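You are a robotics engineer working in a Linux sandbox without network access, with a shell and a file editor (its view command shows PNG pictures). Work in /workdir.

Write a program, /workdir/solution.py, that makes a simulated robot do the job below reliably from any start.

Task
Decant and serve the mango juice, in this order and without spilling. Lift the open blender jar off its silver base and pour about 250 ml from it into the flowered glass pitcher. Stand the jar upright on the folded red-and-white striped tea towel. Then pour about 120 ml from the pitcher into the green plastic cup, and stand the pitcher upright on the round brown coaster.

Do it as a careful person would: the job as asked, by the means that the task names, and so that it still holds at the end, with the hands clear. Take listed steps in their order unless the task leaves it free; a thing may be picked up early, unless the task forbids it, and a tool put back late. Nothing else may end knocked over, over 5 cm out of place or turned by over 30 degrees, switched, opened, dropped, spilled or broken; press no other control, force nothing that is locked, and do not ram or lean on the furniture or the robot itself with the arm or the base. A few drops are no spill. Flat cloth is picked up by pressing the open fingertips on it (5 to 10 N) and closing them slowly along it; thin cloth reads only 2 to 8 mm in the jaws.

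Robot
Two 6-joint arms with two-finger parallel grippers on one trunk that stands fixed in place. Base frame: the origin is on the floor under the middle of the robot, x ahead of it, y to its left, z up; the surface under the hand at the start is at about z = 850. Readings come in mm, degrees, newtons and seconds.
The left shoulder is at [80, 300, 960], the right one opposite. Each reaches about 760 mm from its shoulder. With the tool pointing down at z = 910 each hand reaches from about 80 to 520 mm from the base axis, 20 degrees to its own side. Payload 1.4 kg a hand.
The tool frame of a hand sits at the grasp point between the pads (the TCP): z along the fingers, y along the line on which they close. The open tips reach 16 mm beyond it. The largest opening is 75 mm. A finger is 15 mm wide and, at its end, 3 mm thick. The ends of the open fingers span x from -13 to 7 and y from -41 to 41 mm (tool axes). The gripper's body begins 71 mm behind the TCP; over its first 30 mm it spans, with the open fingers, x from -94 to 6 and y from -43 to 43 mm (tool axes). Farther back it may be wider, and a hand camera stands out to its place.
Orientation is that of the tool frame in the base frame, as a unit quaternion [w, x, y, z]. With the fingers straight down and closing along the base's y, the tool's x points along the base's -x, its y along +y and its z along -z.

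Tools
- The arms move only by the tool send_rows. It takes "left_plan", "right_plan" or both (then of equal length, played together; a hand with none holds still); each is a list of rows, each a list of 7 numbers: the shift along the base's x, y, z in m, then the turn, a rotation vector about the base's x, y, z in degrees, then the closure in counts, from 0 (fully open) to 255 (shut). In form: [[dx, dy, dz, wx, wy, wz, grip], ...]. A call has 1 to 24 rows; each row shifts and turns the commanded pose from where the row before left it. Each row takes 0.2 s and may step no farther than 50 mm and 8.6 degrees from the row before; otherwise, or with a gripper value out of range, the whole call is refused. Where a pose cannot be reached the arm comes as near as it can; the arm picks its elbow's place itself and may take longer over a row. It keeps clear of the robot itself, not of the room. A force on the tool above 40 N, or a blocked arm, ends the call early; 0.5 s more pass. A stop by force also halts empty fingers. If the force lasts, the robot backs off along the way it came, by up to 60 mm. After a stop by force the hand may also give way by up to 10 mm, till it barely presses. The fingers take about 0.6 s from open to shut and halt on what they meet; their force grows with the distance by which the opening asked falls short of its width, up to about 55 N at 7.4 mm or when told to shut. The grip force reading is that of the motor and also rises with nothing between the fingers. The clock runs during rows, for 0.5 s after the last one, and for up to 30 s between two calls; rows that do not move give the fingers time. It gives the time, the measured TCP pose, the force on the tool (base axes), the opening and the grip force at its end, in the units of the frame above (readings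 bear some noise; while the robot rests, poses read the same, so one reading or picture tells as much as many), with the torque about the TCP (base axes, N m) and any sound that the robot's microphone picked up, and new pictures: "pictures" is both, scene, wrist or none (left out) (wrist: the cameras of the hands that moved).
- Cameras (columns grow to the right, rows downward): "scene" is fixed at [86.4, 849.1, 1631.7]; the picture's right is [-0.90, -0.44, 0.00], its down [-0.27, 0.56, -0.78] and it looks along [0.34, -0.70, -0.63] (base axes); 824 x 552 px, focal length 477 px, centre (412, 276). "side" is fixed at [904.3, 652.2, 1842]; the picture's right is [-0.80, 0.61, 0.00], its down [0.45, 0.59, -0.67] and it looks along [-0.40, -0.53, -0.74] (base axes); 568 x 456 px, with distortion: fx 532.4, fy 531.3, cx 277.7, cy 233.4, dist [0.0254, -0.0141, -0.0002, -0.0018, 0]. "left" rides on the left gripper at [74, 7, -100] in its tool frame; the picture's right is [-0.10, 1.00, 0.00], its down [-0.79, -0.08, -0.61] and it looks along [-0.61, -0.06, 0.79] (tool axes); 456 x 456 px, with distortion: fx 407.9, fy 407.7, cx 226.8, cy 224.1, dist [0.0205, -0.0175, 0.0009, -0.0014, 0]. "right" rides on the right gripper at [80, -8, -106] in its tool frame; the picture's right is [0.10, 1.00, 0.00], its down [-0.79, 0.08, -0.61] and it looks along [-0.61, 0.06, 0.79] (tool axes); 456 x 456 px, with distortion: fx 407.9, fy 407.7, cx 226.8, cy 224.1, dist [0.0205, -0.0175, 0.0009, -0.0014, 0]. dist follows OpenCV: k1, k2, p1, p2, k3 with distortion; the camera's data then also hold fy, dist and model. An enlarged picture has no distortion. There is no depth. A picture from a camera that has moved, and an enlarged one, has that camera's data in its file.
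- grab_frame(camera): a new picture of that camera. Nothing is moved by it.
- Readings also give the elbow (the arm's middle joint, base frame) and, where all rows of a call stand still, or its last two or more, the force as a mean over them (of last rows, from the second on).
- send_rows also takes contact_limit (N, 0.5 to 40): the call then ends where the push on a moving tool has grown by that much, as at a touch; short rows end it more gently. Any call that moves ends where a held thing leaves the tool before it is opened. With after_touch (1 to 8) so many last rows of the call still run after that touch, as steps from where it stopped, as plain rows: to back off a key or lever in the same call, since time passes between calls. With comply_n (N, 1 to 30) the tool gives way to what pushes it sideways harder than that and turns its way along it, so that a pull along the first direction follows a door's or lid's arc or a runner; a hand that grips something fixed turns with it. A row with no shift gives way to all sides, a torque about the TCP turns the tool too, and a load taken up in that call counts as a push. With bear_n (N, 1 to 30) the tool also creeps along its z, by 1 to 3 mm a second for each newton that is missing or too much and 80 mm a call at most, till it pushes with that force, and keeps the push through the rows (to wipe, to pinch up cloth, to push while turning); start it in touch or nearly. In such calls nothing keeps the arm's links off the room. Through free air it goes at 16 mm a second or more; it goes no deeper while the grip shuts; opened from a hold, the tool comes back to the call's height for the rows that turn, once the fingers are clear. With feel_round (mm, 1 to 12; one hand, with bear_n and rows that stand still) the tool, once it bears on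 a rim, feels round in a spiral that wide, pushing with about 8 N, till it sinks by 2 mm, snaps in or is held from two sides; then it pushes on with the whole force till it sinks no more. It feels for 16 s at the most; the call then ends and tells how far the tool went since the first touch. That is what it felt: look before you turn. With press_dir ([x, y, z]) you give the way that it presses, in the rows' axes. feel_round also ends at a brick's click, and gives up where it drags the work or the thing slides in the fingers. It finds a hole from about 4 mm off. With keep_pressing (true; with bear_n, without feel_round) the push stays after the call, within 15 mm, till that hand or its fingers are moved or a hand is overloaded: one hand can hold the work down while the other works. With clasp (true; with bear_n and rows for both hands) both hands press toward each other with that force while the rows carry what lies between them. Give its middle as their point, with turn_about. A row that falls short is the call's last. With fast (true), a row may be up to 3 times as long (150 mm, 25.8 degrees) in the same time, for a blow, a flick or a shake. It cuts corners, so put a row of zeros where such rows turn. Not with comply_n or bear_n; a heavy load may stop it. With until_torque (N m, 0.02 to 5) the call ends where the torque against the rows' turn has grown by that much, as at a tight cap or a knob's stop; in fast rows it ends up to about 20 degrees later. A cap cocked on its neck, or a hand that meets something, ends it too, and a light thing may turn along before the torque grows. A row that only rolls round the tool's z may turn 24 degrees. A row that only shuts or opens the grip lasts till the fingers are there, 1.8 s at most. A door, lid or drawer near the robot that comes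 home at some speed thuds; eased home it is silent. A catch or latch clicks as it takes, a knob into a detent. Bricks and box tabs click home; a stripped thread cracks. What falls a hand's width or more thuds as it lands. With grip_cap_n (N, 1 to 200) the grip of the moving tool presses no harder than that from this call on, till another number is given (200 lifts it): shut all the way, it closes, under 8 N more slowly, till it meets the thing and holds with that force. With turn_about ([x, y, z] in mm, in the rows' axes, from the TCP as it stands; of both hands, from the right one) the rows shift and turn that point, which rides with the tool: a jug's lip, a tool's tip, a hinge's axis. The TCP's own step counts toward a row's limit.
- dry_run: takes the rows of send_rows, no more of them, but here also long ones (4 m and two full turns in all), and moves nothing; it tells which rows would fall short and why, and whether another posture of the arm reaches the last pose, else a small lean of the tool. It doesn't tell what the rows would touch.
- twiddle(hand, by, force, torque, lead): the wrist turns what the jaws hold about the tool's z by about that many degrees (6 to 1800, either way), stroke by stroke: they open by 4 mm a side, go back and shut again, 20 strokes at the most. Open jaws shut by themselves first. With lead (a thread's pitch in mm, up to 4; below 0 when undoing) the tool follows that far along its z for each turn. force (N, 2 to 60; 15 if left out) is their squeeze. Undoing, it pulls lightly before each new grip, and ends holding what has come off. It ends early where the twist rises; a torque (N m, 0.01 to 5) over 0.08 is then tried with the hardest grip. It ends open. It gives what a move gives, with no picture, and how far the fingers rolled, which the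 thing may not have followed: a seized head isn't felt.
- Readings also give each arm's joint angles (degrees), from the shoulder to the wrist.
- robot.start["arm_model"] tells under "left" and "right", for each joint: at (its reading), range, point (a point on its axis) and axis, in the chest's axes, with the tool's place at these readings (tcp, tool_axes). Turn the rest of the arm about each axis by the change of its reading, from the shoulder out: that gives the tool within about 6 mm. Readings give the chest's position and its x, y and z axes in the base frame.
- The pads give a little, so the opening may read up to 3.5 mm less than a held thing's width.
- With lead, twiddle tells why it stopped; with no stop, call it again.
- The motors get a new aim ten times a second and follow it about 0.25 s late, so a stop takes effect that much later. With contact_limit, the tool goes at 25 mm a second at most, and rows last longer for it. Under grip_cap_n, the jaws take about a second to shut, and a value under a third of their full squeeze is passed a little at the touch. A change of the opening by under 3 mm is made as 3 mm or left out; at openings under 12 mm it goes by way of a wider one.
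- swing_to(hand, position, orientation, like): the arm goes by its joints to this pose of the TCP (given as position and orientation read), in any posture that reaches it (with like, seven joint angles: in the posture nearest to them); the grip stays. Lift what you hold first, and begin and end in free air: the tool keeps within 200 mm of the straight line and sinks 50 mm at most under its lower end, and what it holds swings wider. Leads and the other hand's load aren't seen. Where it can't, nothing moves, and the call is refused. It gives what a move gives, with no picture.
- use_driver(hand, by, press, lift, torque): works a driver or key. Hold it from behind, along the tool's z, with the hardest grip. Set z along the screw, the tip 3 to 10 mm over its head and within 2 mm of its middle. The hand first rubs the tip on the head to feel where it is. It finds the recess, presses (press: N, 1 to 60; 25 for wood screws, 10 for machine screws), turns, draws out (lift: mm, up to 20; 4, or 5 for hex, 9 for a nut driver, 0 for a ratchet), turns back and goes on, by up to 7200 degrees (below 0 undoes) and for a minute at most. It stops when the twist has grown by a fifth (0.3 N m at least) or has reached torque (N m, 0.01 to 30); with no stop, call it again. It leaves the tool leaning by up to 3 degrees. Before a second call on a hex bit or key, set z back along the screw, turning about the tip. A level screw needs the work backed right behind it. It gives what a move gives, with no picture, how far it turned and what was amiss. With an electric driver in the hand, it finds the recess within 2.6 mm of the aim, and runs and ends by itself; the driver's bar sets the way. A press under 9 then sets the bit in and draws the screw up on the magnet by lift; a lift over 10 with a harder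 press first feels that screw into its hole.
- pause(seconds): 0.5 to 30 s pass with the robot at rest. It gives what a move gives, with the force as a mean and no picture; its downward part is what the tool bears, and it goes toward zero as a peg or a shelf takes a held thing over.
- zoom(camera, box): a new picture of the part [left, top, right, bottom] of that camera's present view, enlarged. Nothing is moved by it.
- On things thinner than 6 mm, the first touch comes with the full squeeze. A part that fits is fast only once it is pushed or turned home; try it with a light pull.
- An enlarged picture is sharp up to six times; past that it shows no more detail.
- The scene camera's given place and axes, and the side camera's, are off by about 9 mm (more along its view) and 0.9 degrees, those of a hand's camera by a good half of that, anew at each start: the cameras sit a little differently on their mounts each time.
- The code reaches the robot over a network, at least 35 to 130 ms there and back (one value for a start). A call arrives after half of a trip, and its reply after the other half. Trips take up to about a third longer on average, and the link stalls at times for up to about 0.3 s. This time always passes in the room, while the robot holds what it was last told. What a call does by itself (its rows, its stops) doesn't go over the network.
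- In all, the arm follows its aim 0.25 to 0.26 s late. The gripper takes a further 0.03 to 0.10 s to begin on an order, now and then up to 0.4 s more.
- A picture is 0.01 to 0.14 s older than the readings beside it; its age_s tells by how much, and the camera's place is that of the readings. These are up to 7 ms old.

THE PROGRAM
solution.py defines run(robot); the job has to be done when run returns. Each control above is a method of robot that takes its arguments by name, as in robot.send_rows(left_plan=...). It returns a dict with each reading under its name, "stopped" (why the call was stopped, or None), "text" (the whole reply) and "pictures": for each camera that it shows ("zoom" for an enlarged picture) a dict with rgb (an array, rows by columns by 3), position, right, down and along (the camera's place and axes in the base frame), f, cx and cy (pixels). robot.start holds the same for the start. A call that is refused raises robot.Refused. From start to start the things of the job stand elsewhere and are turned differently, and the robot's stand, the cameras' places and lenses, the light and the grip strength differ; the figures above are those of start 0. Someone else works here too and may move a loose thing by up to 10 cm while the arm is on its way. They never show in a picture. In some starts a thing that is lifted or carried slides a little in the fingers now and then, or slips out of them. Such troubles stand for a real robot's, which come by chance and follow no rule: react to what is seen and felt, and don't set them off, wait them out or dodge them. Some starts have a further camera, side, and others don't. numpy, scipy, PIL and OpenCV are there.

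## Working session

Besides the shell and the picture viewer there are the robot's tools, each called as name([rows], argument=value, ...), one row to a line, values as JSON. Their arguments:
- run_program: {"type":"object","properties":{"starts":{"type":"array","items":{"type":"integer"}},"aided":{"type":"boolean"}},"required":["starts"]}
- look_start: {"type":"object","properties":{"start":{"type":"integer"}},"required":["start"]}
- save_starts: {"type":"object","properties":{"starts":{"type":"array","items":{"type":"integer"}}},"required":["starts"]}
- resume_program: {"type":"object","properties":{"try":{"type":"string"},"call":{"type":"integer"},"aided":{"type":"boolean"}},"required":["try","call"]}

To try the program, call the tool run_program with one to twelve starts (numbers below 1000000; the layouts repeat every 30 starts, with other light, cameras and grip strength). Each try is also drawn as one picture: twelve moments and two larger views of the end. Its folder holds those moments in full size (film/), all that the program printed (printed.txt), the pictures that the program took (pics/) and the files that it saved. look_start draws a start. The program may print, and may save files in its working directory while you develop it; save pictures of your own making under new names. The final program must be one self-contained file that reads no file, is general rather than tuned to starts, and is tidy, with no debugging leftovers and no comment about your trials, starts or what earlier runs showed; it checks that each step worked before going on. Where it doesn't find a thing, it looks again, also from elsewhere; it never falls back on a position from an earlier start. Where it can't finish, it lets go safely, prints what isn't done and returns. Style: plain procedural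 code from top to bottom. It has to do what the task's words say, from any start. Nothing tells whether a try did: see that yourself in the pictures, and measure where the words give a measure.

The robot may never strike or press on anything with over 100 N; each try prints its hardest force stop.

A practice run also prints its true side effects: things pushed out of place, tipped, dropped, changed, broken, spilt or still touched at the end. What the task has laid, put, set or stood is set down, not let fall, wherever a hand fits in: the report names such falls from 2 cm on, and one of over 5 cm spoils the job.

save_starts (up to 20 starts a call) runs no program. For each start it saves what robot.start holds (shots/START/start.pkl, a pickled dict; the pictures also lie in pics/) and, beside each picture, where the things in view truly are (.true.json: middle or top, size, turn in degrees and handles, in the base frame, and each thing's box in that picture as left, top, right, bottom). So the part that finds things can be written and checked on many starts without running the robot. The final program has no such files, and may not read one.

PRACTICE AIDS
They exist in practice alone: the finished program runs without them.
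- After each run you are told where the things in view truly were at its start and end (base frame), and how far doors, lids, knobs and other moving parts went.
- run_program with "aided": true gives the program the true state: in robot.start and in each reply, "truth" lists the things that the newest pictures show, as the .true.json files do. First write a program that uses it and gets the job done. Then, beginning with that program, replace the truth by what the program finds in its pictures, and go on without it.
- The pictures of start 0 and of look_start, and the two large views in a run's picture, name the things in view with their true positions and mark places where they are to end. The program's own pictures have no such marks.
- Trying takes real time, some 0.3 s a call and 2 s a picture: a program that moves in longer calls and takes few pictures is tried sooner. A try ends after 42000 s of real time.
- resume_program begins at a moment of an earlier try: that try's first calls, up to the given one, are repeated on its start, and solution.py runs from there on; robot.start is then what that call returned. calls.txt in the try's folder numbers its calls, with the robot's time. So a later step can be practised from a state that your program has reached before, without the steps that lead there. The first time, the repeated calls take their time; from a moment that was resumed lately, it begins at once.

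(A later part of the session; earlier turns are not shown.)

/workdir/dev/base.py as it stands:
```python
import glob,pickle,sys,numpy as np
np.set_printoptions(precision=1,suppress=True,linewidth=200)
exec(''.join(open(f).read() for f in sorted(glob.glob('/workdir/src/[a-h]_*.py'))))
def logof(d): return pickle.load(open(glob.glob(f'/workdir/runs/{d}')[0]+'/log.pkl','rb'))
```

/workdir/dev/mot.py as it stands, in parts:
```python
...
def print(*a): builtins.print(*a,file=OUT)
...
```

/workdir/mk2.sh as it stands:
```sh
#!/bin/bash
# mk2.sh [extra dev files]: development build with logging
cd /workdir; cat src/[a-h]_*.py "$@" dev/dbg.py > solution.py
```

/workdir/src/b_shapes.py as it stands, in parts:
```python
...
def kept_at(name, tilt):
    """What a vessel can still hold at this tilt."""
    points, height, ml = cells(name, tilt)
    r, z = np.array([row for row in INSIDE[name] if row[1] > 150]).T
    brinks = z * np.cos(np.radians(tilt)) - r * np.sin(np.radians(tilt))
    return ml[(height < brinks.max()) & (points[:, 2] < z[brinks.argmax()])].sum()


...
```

View /workdir/v/m.jpg

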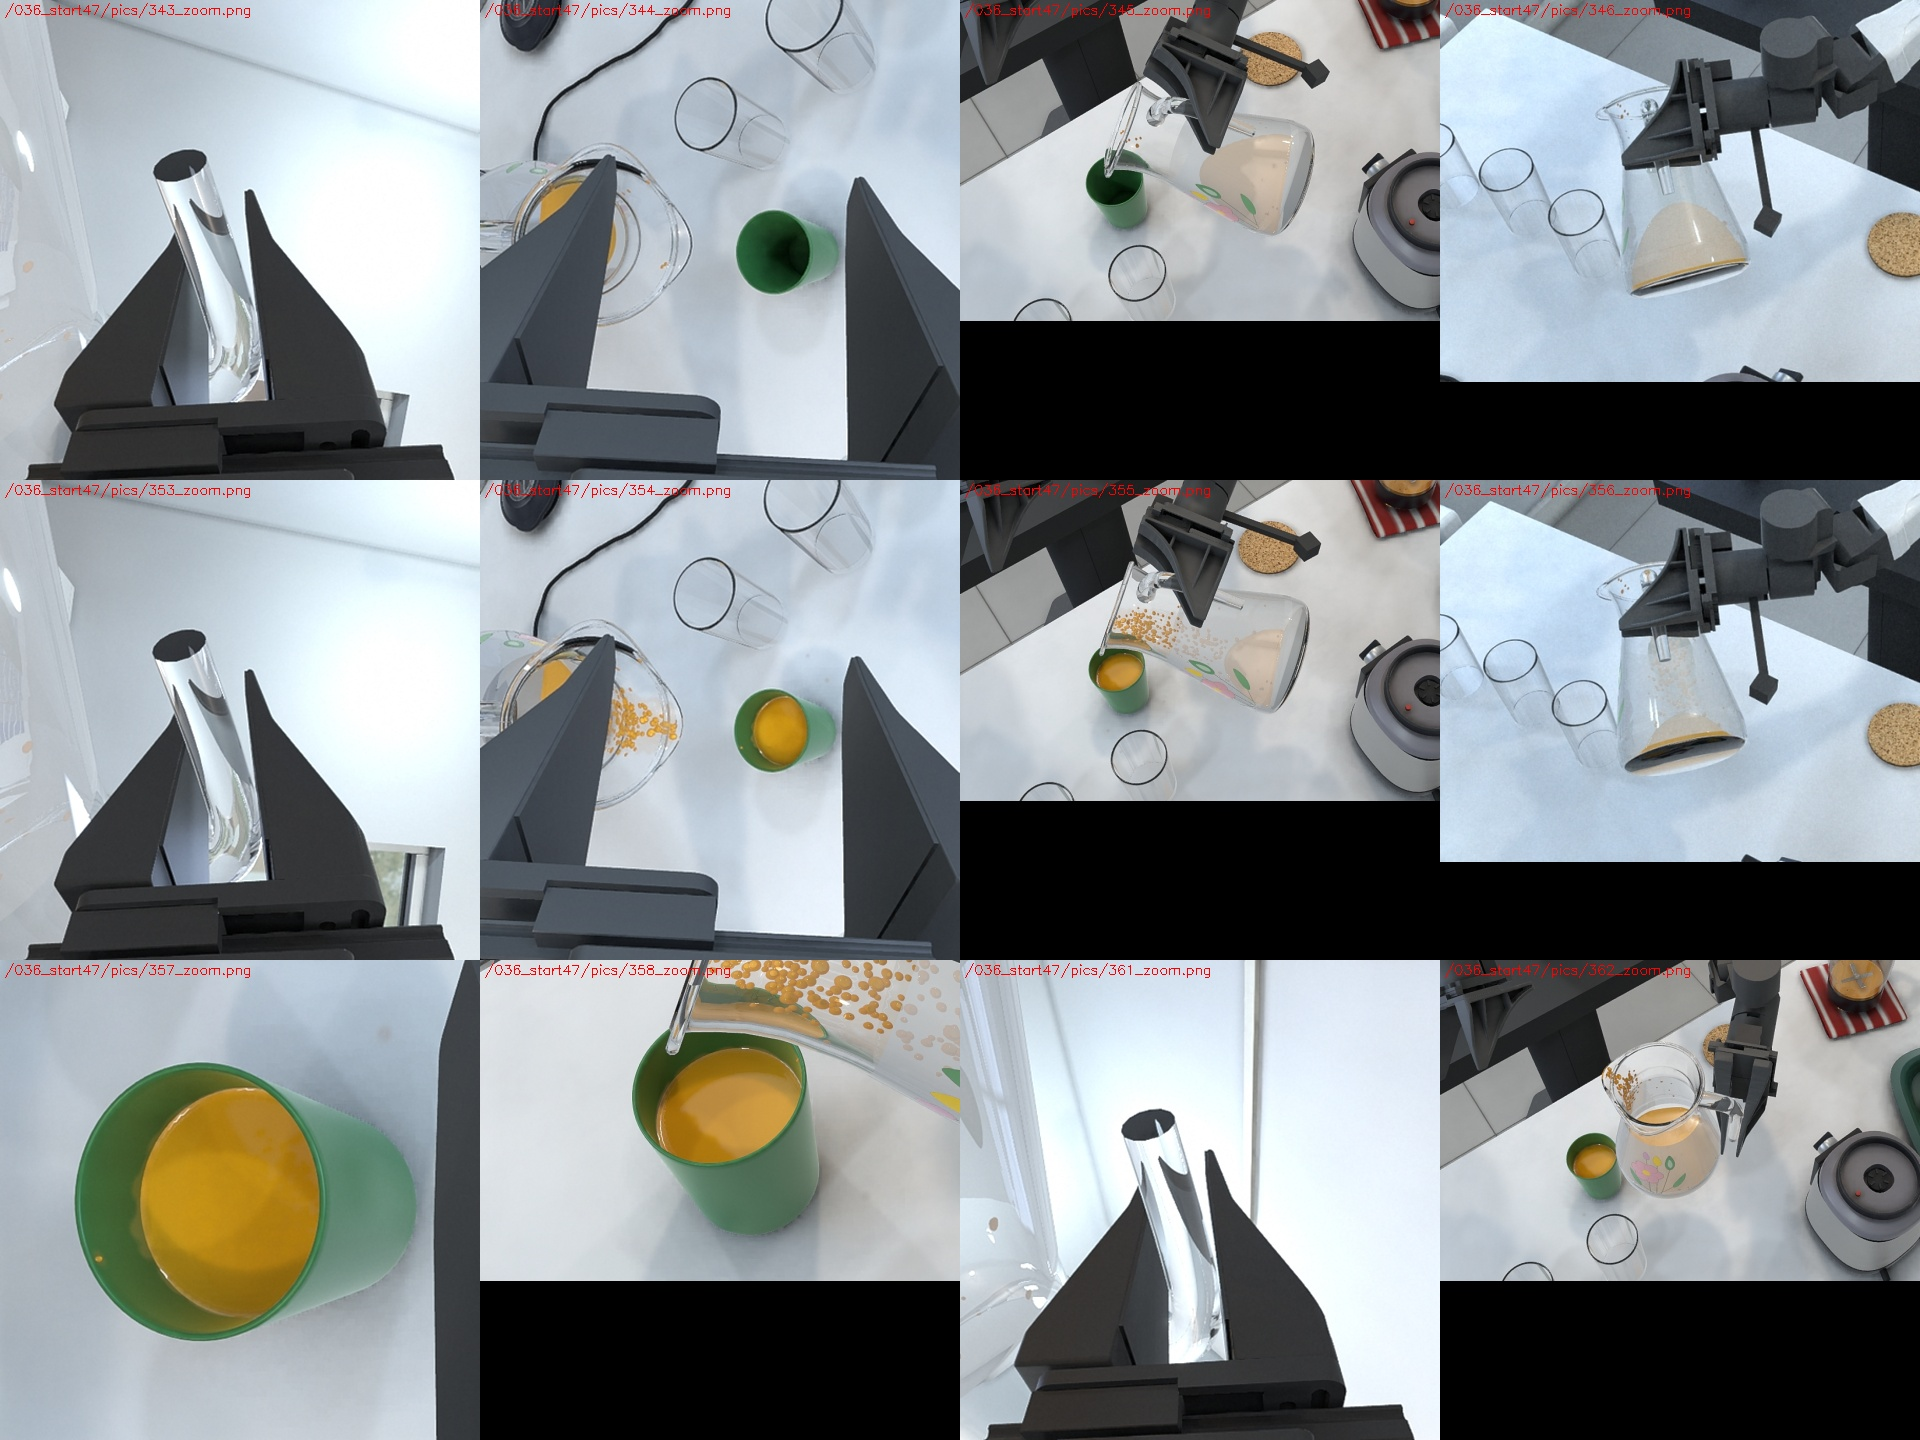

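```bash
cd /workdir && export OMP_NUM_THREADS=1 && python - <<'EOF'
exec(open('dev/base.py').read())
for n in ('pitcher','jar'):
    print(n,[(t,round(kept_at(n,t))) for t in range(66,102,2)])
EOF
for r in runs/028_*; do echo $r $(grep "POURED" $r/out.txt | sed -E 's/.*POURED //; s/ left.*//' | tr '\n' '|'); done; python dev/pulses.py $(cd runs; ls -d 028_*) | grep -v "^028" | cut -c1-200; for s in 46 48 49; do echo $s; grep -n -B1 -A1 pause runs/036_start$s/calls.txt | grep pause | tr '\n' ' '; echo; done; ./mk2.sh
```

```text
pitcher [(66, 954), (68, 864), (70, 773), (72, 685), (74, 604), (76, 530), (78, 467), (80, 403), (82, 341), (84, 282), (86, 226), (88, 175), (90, 126), (92, 97), (94, 63), (96, 35), (98, 13), (100, 1)]
jar [(66, 628), (68, 547), (70, 469), (72, 393), (74, 320), (76, 255), (78, 190), (80, 134), (82, 83), (84, 41), (86, 10), (88, 0), (90, 0), (92, 0), (94, 0), (96, 0), (98, 0), (100, 0)]
runs/028_start32 pitcher model 171 -> 178 late 0.9 sd 11|pitcher model 252 -> 250 late 0.9 sd 10|cup model 78 -> 76 late 3.5 sd 4|cup model 124 -> 127 late 3.4 sd 4|
runs/028_start33 pitcher model 165 -> 166 late 1.1 sd 10|pitcher model 251 -> 258 late 0.7 sd 10|cup model 94 -> 107 late 2.8 sd 6|cup model 115 -> 123 late 2.4 sd 4|
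runs/028_start34 pitcher model 191 -> 194 late 1.0 sd 8|pitcher model 257 -> 273 late 0.3 sd 7|cup model 86 -> 79 late 3.7 sd 8|cup model 115 -> 124 late 3.3 sd 3|
runs/028_start35 pitcher model 173 -> 159 late 1.6 sd 8|pitcher model 246 -> 243 late 1.7 sd 8|cup model 89 -> 77 late 3.9 sd 5|cup model 117 -> 117 late 3.9 sd 5|
runs/028_start36 pitcher model 171 -> 200 late -0.1 sd 8|pitcher model 261 -> 261 late -0.1 sd 7|cup model 87 -> 81 late 3.7 sd 5|cup model 117 -> 121 late 3.4 sd 4|
runs/028_start37 pitcher model 179 -> 149 late 2.2 sd 8|pitcher model 239 -> 247 late 1.8 sd 8|cup model 90 -> 90 late 3.4 sd 7|cup model 121 -> 140 late 2.4 sd 4|
runs/028_start39 pitcher model 170 -> 173 late 1.0 sd 8|pitcher model 259 -> 255 late 1.2 sd 8|cup model 97 -> 85 late 3.9 sd 9|cup model 109 -> 140 late 2.4 sd 4|
runs/028_start40 pitcher model 157 -> 157 late 1.1 sd 8|pitcher model 252 -> 244 late 1.4 sd 8|cup model 89 -> 90 late 3.4 sd 7|cup model 118 -> 118 late 3.4 sd 5|
runs/028_start41 pitcher model 178 -> 158 late 1.7 sd 11|pitcher model 252 -> 248 late 1.9 sd 10|cup model 84 -> 70 late 4.0 sd 5|cup model 106 -> 112 late 3.8 sd 3|cup model 122 -> 126 late 3.6 sd 3|
runs/028_start42 pitcher model 174 -> 168 late 1.3 sd 10|pitcher model 258 -> 258 late 1.3 sd 9|cup model 91 -> 85 late 3.7 sd 7|cup model 129 -> 129 late 3.7 sd 4|
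runs/028_start44 pitcher model 177 -> 186 late 0.8 sd 7|pitcher model 255 -> 257 late 0.7 sd 7|cup model 99 -> 92 late 3.7 sd 11|cup model 112 -> 133 late 2.7 sd 4|
runs/028_start45 pitcher model 167 -> 156 late 1.5 sd 10|pitcher model 260 -> 206 late 3.7 sd 10|pitcher model 251 -> 271 late 2.8 sd 10|cup model 93 -> 96 late 3.3 sd 6|cup model 120 -> 135 late 2.6 sd 4|
  111 jar pre 72.1->72.2 [72] top 81.6->80.7 [81] after 80.7 [81] t 3.3 real [116, 564, 398, 462, 10] [('ri', 20.0)]
  123 jar pre 74.7->74.8 [75] top 84.2->83.7 [84] after 83.7 [84] t 3.2 real [104, 437, 363, 426, 59] [('ri', 25.3)]
  242 pitcher pre 83.0->83.0 [82] top 92.0->91.5 [91] after 91.6 [91] t 3.1 real [94, 338, 269, 355, 6] [('sc', 34.5), ('si', 34.9)]
  254 pitcher pre 84.7->84.1 [84] top 94.4->93.9 [94] after 93.9 [94] t 3.4 real [145, 464, 264, 307, 6] [('sc', 53.4), ('si', 53.8)]
  115 jar pre 73.0->73.1 [73] top 82.4->81.4 [81] after 81.4 [81] t 3.3 real [128, 602, 425, 439, 4] [('ri', 18.9), ('sc', 18.6)]
  127 jar pre 76.1->75.9 [76] top 86.0->85.2 [85] after 85.1 [85] t 3.4 real [161, 504, 388, 438, 8] [('ri', 26.5), ('sc', 24.3)]
  246 pitcher pre 82.7->81.8 [82] top 92.5->91.9 [92] after 91.9 [92] t 3.4 real [146, 463, 304, 408, 6] [('sc', 47.0)]
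  258 pitcher pre 83.6->82.7 [83] top 93.6->92.6 [93] after 92.6 [93] t 3.4 real [144, 436, 217, 224, 7] [('sc', 52.3), ('si', 52.6)]
  115 jar pre 71.0->71.2 [71] top 80.4->80.5 [80] after 80.4 [80] t 3.2 real [47, 502, 393, 498, 47] [('ri', 20.8), ('sc', 21.7), ('si', 21.0)]
  127 jar pre 73.5->74.2 [75] top 82.5->82.8 [84] after 82.8 [84] t 3.2 real [120, 497, 392, 471, 30] [('ri', 27.7), ('sc', 28.0), ('si', 27.0)]
  248 pitcher pre 82.0->81.7 [82] top 91.3->90.9 [91] after 90.9 [91] t 3.2 real [99, 369, 269, 339, 5] [('le', 35.5)]
  260 pitcher pre 83.7->83.7 [84] top 92.8->92.5 [93] after 92.5 [93] t 3.2 real [144, 439, 253, 307, 5] [('le', 52.1), ('sc', 52.6), ('si', 52.5)]
  169 jar pre 71.4->71.6 [71] top 80.8->80.1 [79] after 80.1 [79] t 3.2 real [167, 575, 396, 437, 6] [('ri', 18.7), ('sc', 18.1), ('si', 15.9)]
  181 jar pre 74.6->75.2 [75] top 83.6->83.4 [83] after 83.4 [83] t 3.2 real [165, 501, 376, 422, 20] [('ri', 24.7), ('sc', 24.8)]
  302 pitcher pre 83.3->83.2 [83] top 92.4->92.1 [92] after 92.4 [92] t 3.2 real [130, 406, 271, 430, 5] [('ri', 35.3), ('si', 34.6)]
  314 pitcher pre 85.4->85.4 [85] top 94.5->94.4 [94] after 94.4 [94] t 3.2 real [156, 423, 212, 246, 5] [('ri', 49.9), ('sc', 75.8), ('si', 49.5)]
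  172 jar pre 73.1->73.1 [73] top 82.7->81.9 [81] after 81.7 [81] t 3.3 real [190, 710, 391, 501, 5] [('ri', 21.8), ('sc', 21.5), ('si', 22.7)]
  184 jar pre 75.1->75.7 [75] top 84.2->84.6 [84] after 84.6 [84] t 3.2 real [112, 440, 386, 417, 6] [('ri', 26.3), ('sc', 26.0), ('si', 26.5)]
  309 pitcher pre 82.5->82.2 [82] top 91.8->91.4 [91] after 91.4 [91] t 3.2 real [125, 423, 317, 439, 5] [('si', 36.7)]
  320 pitcher pre 84.3->83.7 [84] top 93.9->93.3 [93] after 93.3 [93] t 3.2 real [157, 428, 223, 212, 7] [('ri', 51.4), ('si', 52.0)]
  229 jar pre 72.6->71.3 [69] top 83.6->81.7 [80] after 81.6 [80] t 3.6 real [151, 637, 392, 483, 7] [('ri', 17.5), ('sc', 16.2), ('si', 16.8)]
  241 jar pre 76.8->76.5 [76] top 86.6->85.2 [85] after 85.2 [85] t 3.4 real [153, 560, 369, 373, 32] [('ri', 27.1), ('sc', 16.7), ('si', 24.8)]
  365 pitcher pre 83.1->82.4 [82] top 92.9->92.3 [92] after 92.3 [92] t 3.4 real [155, 475, 350, 453, 6] [('ri', 38.2), ('sc', 42.5)]
  377 pitcher pre 84.7->83.6 [85] top 94.8->93.7 [95] after 93.6 [95] t 3.5 real [128, 407, 171, 201, 6] [('ri', 58.0), ('sc', 59.1), ('si', 58.8)]
  176 jar pre 71.7->72.5 [73] top 80.5->80.4 [80] after 80.3 [80] t 2.9 real [201, 553, 394, 483, 6] [('ri', 19.2), ('si', 19.7)]
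  188 jar pre 74.3->75.2 [75] top 83.1->83.8 [84] after 83.7 [84] t 2.9 real [146, 429, 378, 431, 5] [('ri', 25.4), ('si', 25.9)]
  305 pitcher pre 82.8->82.9 [83] top 91.7->92.2 [92] after 92.2 [92] t 3.4 real [149, 445, 311, 435, 6] [('ri', 36.0)]
  341 pitcher pre 84.9->84.8 [87] top 94.0->93.5 [95] after 93.5 [95] t 3.2 real [149, 385, 167, 201, 7] [('ri', 59.0), ('sc', 59.2)]
  117 jar pre 70.9->71.7 [71] top 79.8->79.2 [79] after 79.1 [79] t 3.2 real [79, 553, 425, 455, 7] [('ri', 19.1), ('sc', 17.5), ('si', 17.1)]
  129 jar pre 73.5->74.1 [74] top 82.6->82.7 [82] after 82.6 [82] t 3.2 real [127, 503, 381, 499, 57] [('ri', 26.1), ('sc', 24.3), ('si', 22.4)]
  251 pitcher pre 83.3->82.9 [83] top 92.6->92.3 [92] after 92.3 [92] t 3.3 real [117, 399, 297, 398, 8] [('si', 40.2)]
  263 pitcher pre 84.8->84.7 [85] top 94.0->93.6 [94] after 93.6 [94] t 3.3 real [147, 437, 247, 246, 5] [('ri', 49.7), ('si', 50.5)]
  162 jar pre 70.6->70.6 [70] top 80.2->79.8 [79] after 79.5 [79] t 3.2 real [147, 559, 408, 456, 11] [('ri', 17.8), ('sc', 15.9)]
  174 jar pre 73.8->73.9 [74] top 83.3->82.9 [83] after 82.9 [83] t 3.2 real [132, 474, 395, 464, 4] [('ri', 25.0)]
  304 pitcher pre 83.1->83.1 [83] top 92.1->91.9 [91] after 91.9 [91] t 3.1 real [126, 401, 298, 423, 6] [('sc', 32.0)]
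  316 pitcher pre 85.3->85.3 [85] top 94.4->93.8 [94] after 93.8 [94] t 3.3 real [165, 456, 239, 246, 5] [('le', 48.5), ('sc', 48.2), ('si', 48.6)]
  328 pitcher pre 85.1->84.9 [85] top 94.2->93.9 [94] after 93.9 [94] t 3.2 real [91, 193, 66, 81, 4] [('le', 52.8), ('sc', 53.2), ('si', 53.5)]
  111 jar pre 72.2->72.6 [72] top 81.3->80.9 [81] after 80.9 [80] t 3.2 real [121, 569, 403, 477, 25] [('ri', 19.4), ('si', 17.6)]
  123 jar pre 75.2->75.7 [76] top 84.4->84.6 [85] after 84.6 [85] t 3.2 real [166, 473, 364, 416, 69] [('ri', 26.2), ('si', 24.8)]
  392 pitcher pre 82.6->82.4 [82] top 91.8->91.7 [92] after 91.7 [92] t 3.1 real [144, 457, 357, 462, 5] [('sc', 38.0)]
  404 pitcher pre 84.4->84.0 [84] top 93.8->93.5 [94] after 93.5 [94] t 3.2 real [150, 330, 181, 144, 6] [('ri', 53.1), ('sc', 54.0), ('si', 54.0)]
  170 jar pre 72.3->72.6 [73] top 81.5->81.2 [81] after 81.1 [81] t 3.2 real [178, 612, 390, 477, 6] [('ri', 20.0), ('sc', 21.9), ('si', 20.3)]
  182 jar pre 74.8->75.0 [75] top 84.2->84.0 [84] after 84.0 [84] t 3.2 real [114, 444, 375, 396, 40] [('ri', 25.8), ('sc', 26.4), ('si', 25.8)]
  302 pitcher pre 82.7->82.1 [82] top 92.3->92.2 [92] after 92.2 [92] t 3.4 real [134, 435, 282, 468, 6] [('ri', 38.7)]
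  314 pitcher pre 84.6->84.1 [86] top 94.0->93.3 [95] after 93.4 [95] t 3.2 real [173, 400, 185, 190, 5] [('ri', 56.8), ('sc', 55.6)]
  131 jar pre 71.7->71.7 [71] top 81.3->80.2 [79] after 80.2 [79] t 3.2 real [171, 563, 419, 507, 5] [('ri', 18.0), ('sc', 16.6)]
  143 jar pre 74.9->75.0 [73] top 84.3->84.2 [80] after 84.2 [80] t 3.2 real [126, 428, 248, 370, 4] [('ri', 19.8)]
  155 jar pre 77.1->77.1 [77] top 86.6->86.0 [86] after 86.1 [86] t 3.3 real [128, 508, 454, 525, 56] [('ri', 27.9)]
  278 pitcher pre 82.1->81.8 [82] top 91.4->91.2 [91] after 91.2 [91] t 3.3 real [131, 189, 94, 117, 4] [('ri', 42.1), ('sc', 42.6)]
  290 pitcher pre 83.4->83.3 [84] top 92.6->92.4 [93] after 92.4 [93] t 3.3 real [37, 90, 53, 68, 3] [('ri', 56.9), ('sc', 57.0), ('si', 57.1)]
46
172:172 263.4 s pause 174:174 268.4 s pause 184:184 279.8 s pause 186:186 284.9 s pause 309:309 443.6 s pause 311:311 449.1 s pause 321:321 459.3 s pause 323:323 464.5 s pause 333:333 474.6 s pause 335:335 479.7 s pause 
48
275:275 392.8 s pause 277:277 397.7 s pause 287:287 408.4 s pause 289:289 413.3 s pause 406:406 559.3 s pause 408:408 564.8 s pause 417:417 574.7 s pause 419:419 580.2 s pause 428:428 589.4 s pause 430:430 594.8 s pause 
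49
172:172 257.0 s pause 174:174 261.8 s pause 184:184 273.0 s pause 186:186 277.8 s pause 308:308 428.3 s pause 310:310 433.3 s pause 
```

run_program(starts=[47,49], aided=true)

```text
start 47: the program ran to its end; ended at 702 s after 494 calls; force stops 0; side effects: none; picture: runs/037_start47/film.png
truly, at the start (base frame, mm): blender jar middle [777.0, 170.0, 1116.0], turned 123.0 degrees; flowered glass pitcher middle [681.0, -36.0, 958.0], turned -8.0 degrees; folded tea towel middle [459.0, 419.0, 858.0], turned -110.0 degrees; plastic cup middle [503.0, -139.0, 900.0], turned 142.0 degrees; coaster middle [420.0, 171.0, 853.0], turned 44.0 degrees; drinking glass middle [625.0, -300.0, 912.0], turned -70.0 degrees; drinking glass middle [635.0, -180.0, 912.0], turned -90.0 degrees; drinking glass middle [640.0, -420.0, 912.0], turned -50.0 degrees; blender speed dial middle [695.0, 150.0, 936.0], turned to 0.0 degrees (shut 0.0, open 120.0); mango middle [718.0, 398.0, 883.0], turned -28.0 degrees; mango middle [750.0, 477.0, 884.0], turned -20.0 degrees; right counter cupboard door middle [364.0, -393.0, 485.0], turned to 0.0 degrees (shut 0.0, open 108.0); blender base middle [790.0, 150.0, 931.0], turned -90.0 degrees; green tray middle [781.0, 464.0, 864.0], turned -115.0 degrees; spoon middle [390.0, 750.0, 859.0], turned -90.0 degrees
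truly, at the end (base frame, mm): blender jar middle [456.0, 445.0, 983.0], turned 112.0 degrees; flowered glass pitcher middle [417.0, 179.0, 964.0], turned 122.0 degrees; folded tea towel middle [461.0, 419.0, 858.0], turned -110.0 degrees; plastic cup middle [503.0, -139.0, 900.0], turned 142.0 degrees; coaster middle [420.0, 171.0, 853.0], turned 44.0 degrees; blender rotor middle [465.0, 422.0, 907.0], turned to -1.3 degrees (shut 0.0, open 360.0)
truly, parts that move: blender speed dial turns from 0 (shut) to 120 (open) degrees: 0 at the start, 0 to 0 on the way, 0 at the end; right counter cupboard door turns from 0 (shut) to 108 (open) degrees: 0 at the start, 0 to 0 on the way, 0 at the end; pulse button slides from 0 (shut) to 3 (open) mm: -0 at the start, -0 to -0 on the way, -0 at the end; blender rotor turns from 0 (shut) to 360 (open) degrees: -1.3 at the start, -1.3 to -1.3 on the way, -1.3 at the end; drive coupling turns from 0 (shut) to 360 (open) degrees: 0 at the start, 0 to 0 on the way, 0 at the end; safety pin slides from 0 (shut) to 5 (open) mm: -0 at the start, -0 to -0 on the way, -0 at the end
The pitcher got about 253 ml, and the jar stands on the towel.
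The cup got about 117 ml, and the pitcher stands on the coaster.

start 49: the program ran to its end; ended at 485 s after 360 calls; force stops 0; side effects: none; picture: runs/037_start49/film.png
truly, at the start (base frame, mm): blender jar middle [777.0, 220.0, 1116.0], turned 123.0 degrees; flowered glass pitcher middle [555.0, 178.0, 958.0], turned 19.0 degrees; folded tea towel middle [473.0, 483.0, 858.0], turned 160.0 degrees; plastic cup middle [429.0, 16.0, 900.0], turned 91.0 degrees; coaster middle [376.0, 210.0, 853.0], turned -90.0 degrees; drinking glass middle [625.0, -250.0, 912.0], turned -70.0 degrees; drinking glass middle [640.0, -370.0, 912.0], turned -50.0 degrees; drinking glass middle [635.0, -130.0, 912.0], turned -90.0 degrees; blender speed dial middle [695.0, 200.0, 936.0], turned to 0.0 degrees (shut 0.0, open 120.0); mango middle [718.0, 448.0, 883.0], turned -28.0 degrees; right counter cupboard door middle [364.0, -343.0, 485.0], turned to 0.0 degrees (shut 0.0, open 108.0); blender base middle [790.0, 200.0, 931.0], turned -90.0 degrees; mango middle [750.0, 527.0, 884.0], turned -20.0 degrees; green tray middle [781.0, 514.0, 864.0], turned -115.0 degrees
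truly, at the end (base frame, mm): blender jar middle [463.0, 506.0, 983.0], turned 121.0 degrees; flowered glass pitcher middle [386.0, 219.0, 964.0], turned 44.0 degrees; folded tea towel middle [474.0, 483.0, 858.0], turned 160.0 degrees; plastic cup middle [429.0, 16.0, 900.0], turned 91.0 degrees; coaster middle [376.0, 210.0, 853.0], turned -90.0 degrees; blender rotor middle [476.0, 485.0, 907.0], turned to -1.3 degrees (shut 0.0, open 360.0)
truly, parts that move: blender speed dial turns from 0 (shut) to 120 (open) degrees: 0 at the start, 0 to 0 on the way, 0 at the end; right counter cupboard door turns from 0 (shut) to 108 (open) degrees: 0 at the start, 0 to 0 on the way, 0 at the end; pulse button slides from 0 (shut) to 3 (open) mm: -0 at the start, -0 to -0 on the way, -0 at the end; blender rotor turns from 0 (shut) to 360 (open) degrees: -1.3 at the start, -1.3 to -1.3 on the way, -1.3 at the end; drive coupling turns from 0 (shut) to 360 (open) degrees: -0 at the start, -0 to -0 on the way, -0 at the end; safety pin slides from 0 (shut) to 5 (open) mm: -0 at the start, -0 to -0 on the way, -0 at the end
The pitcher got about 265 ml, and the jar stands on the towel.
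The cup got about 156 ml, and the pitcher stands on the coaster.
```

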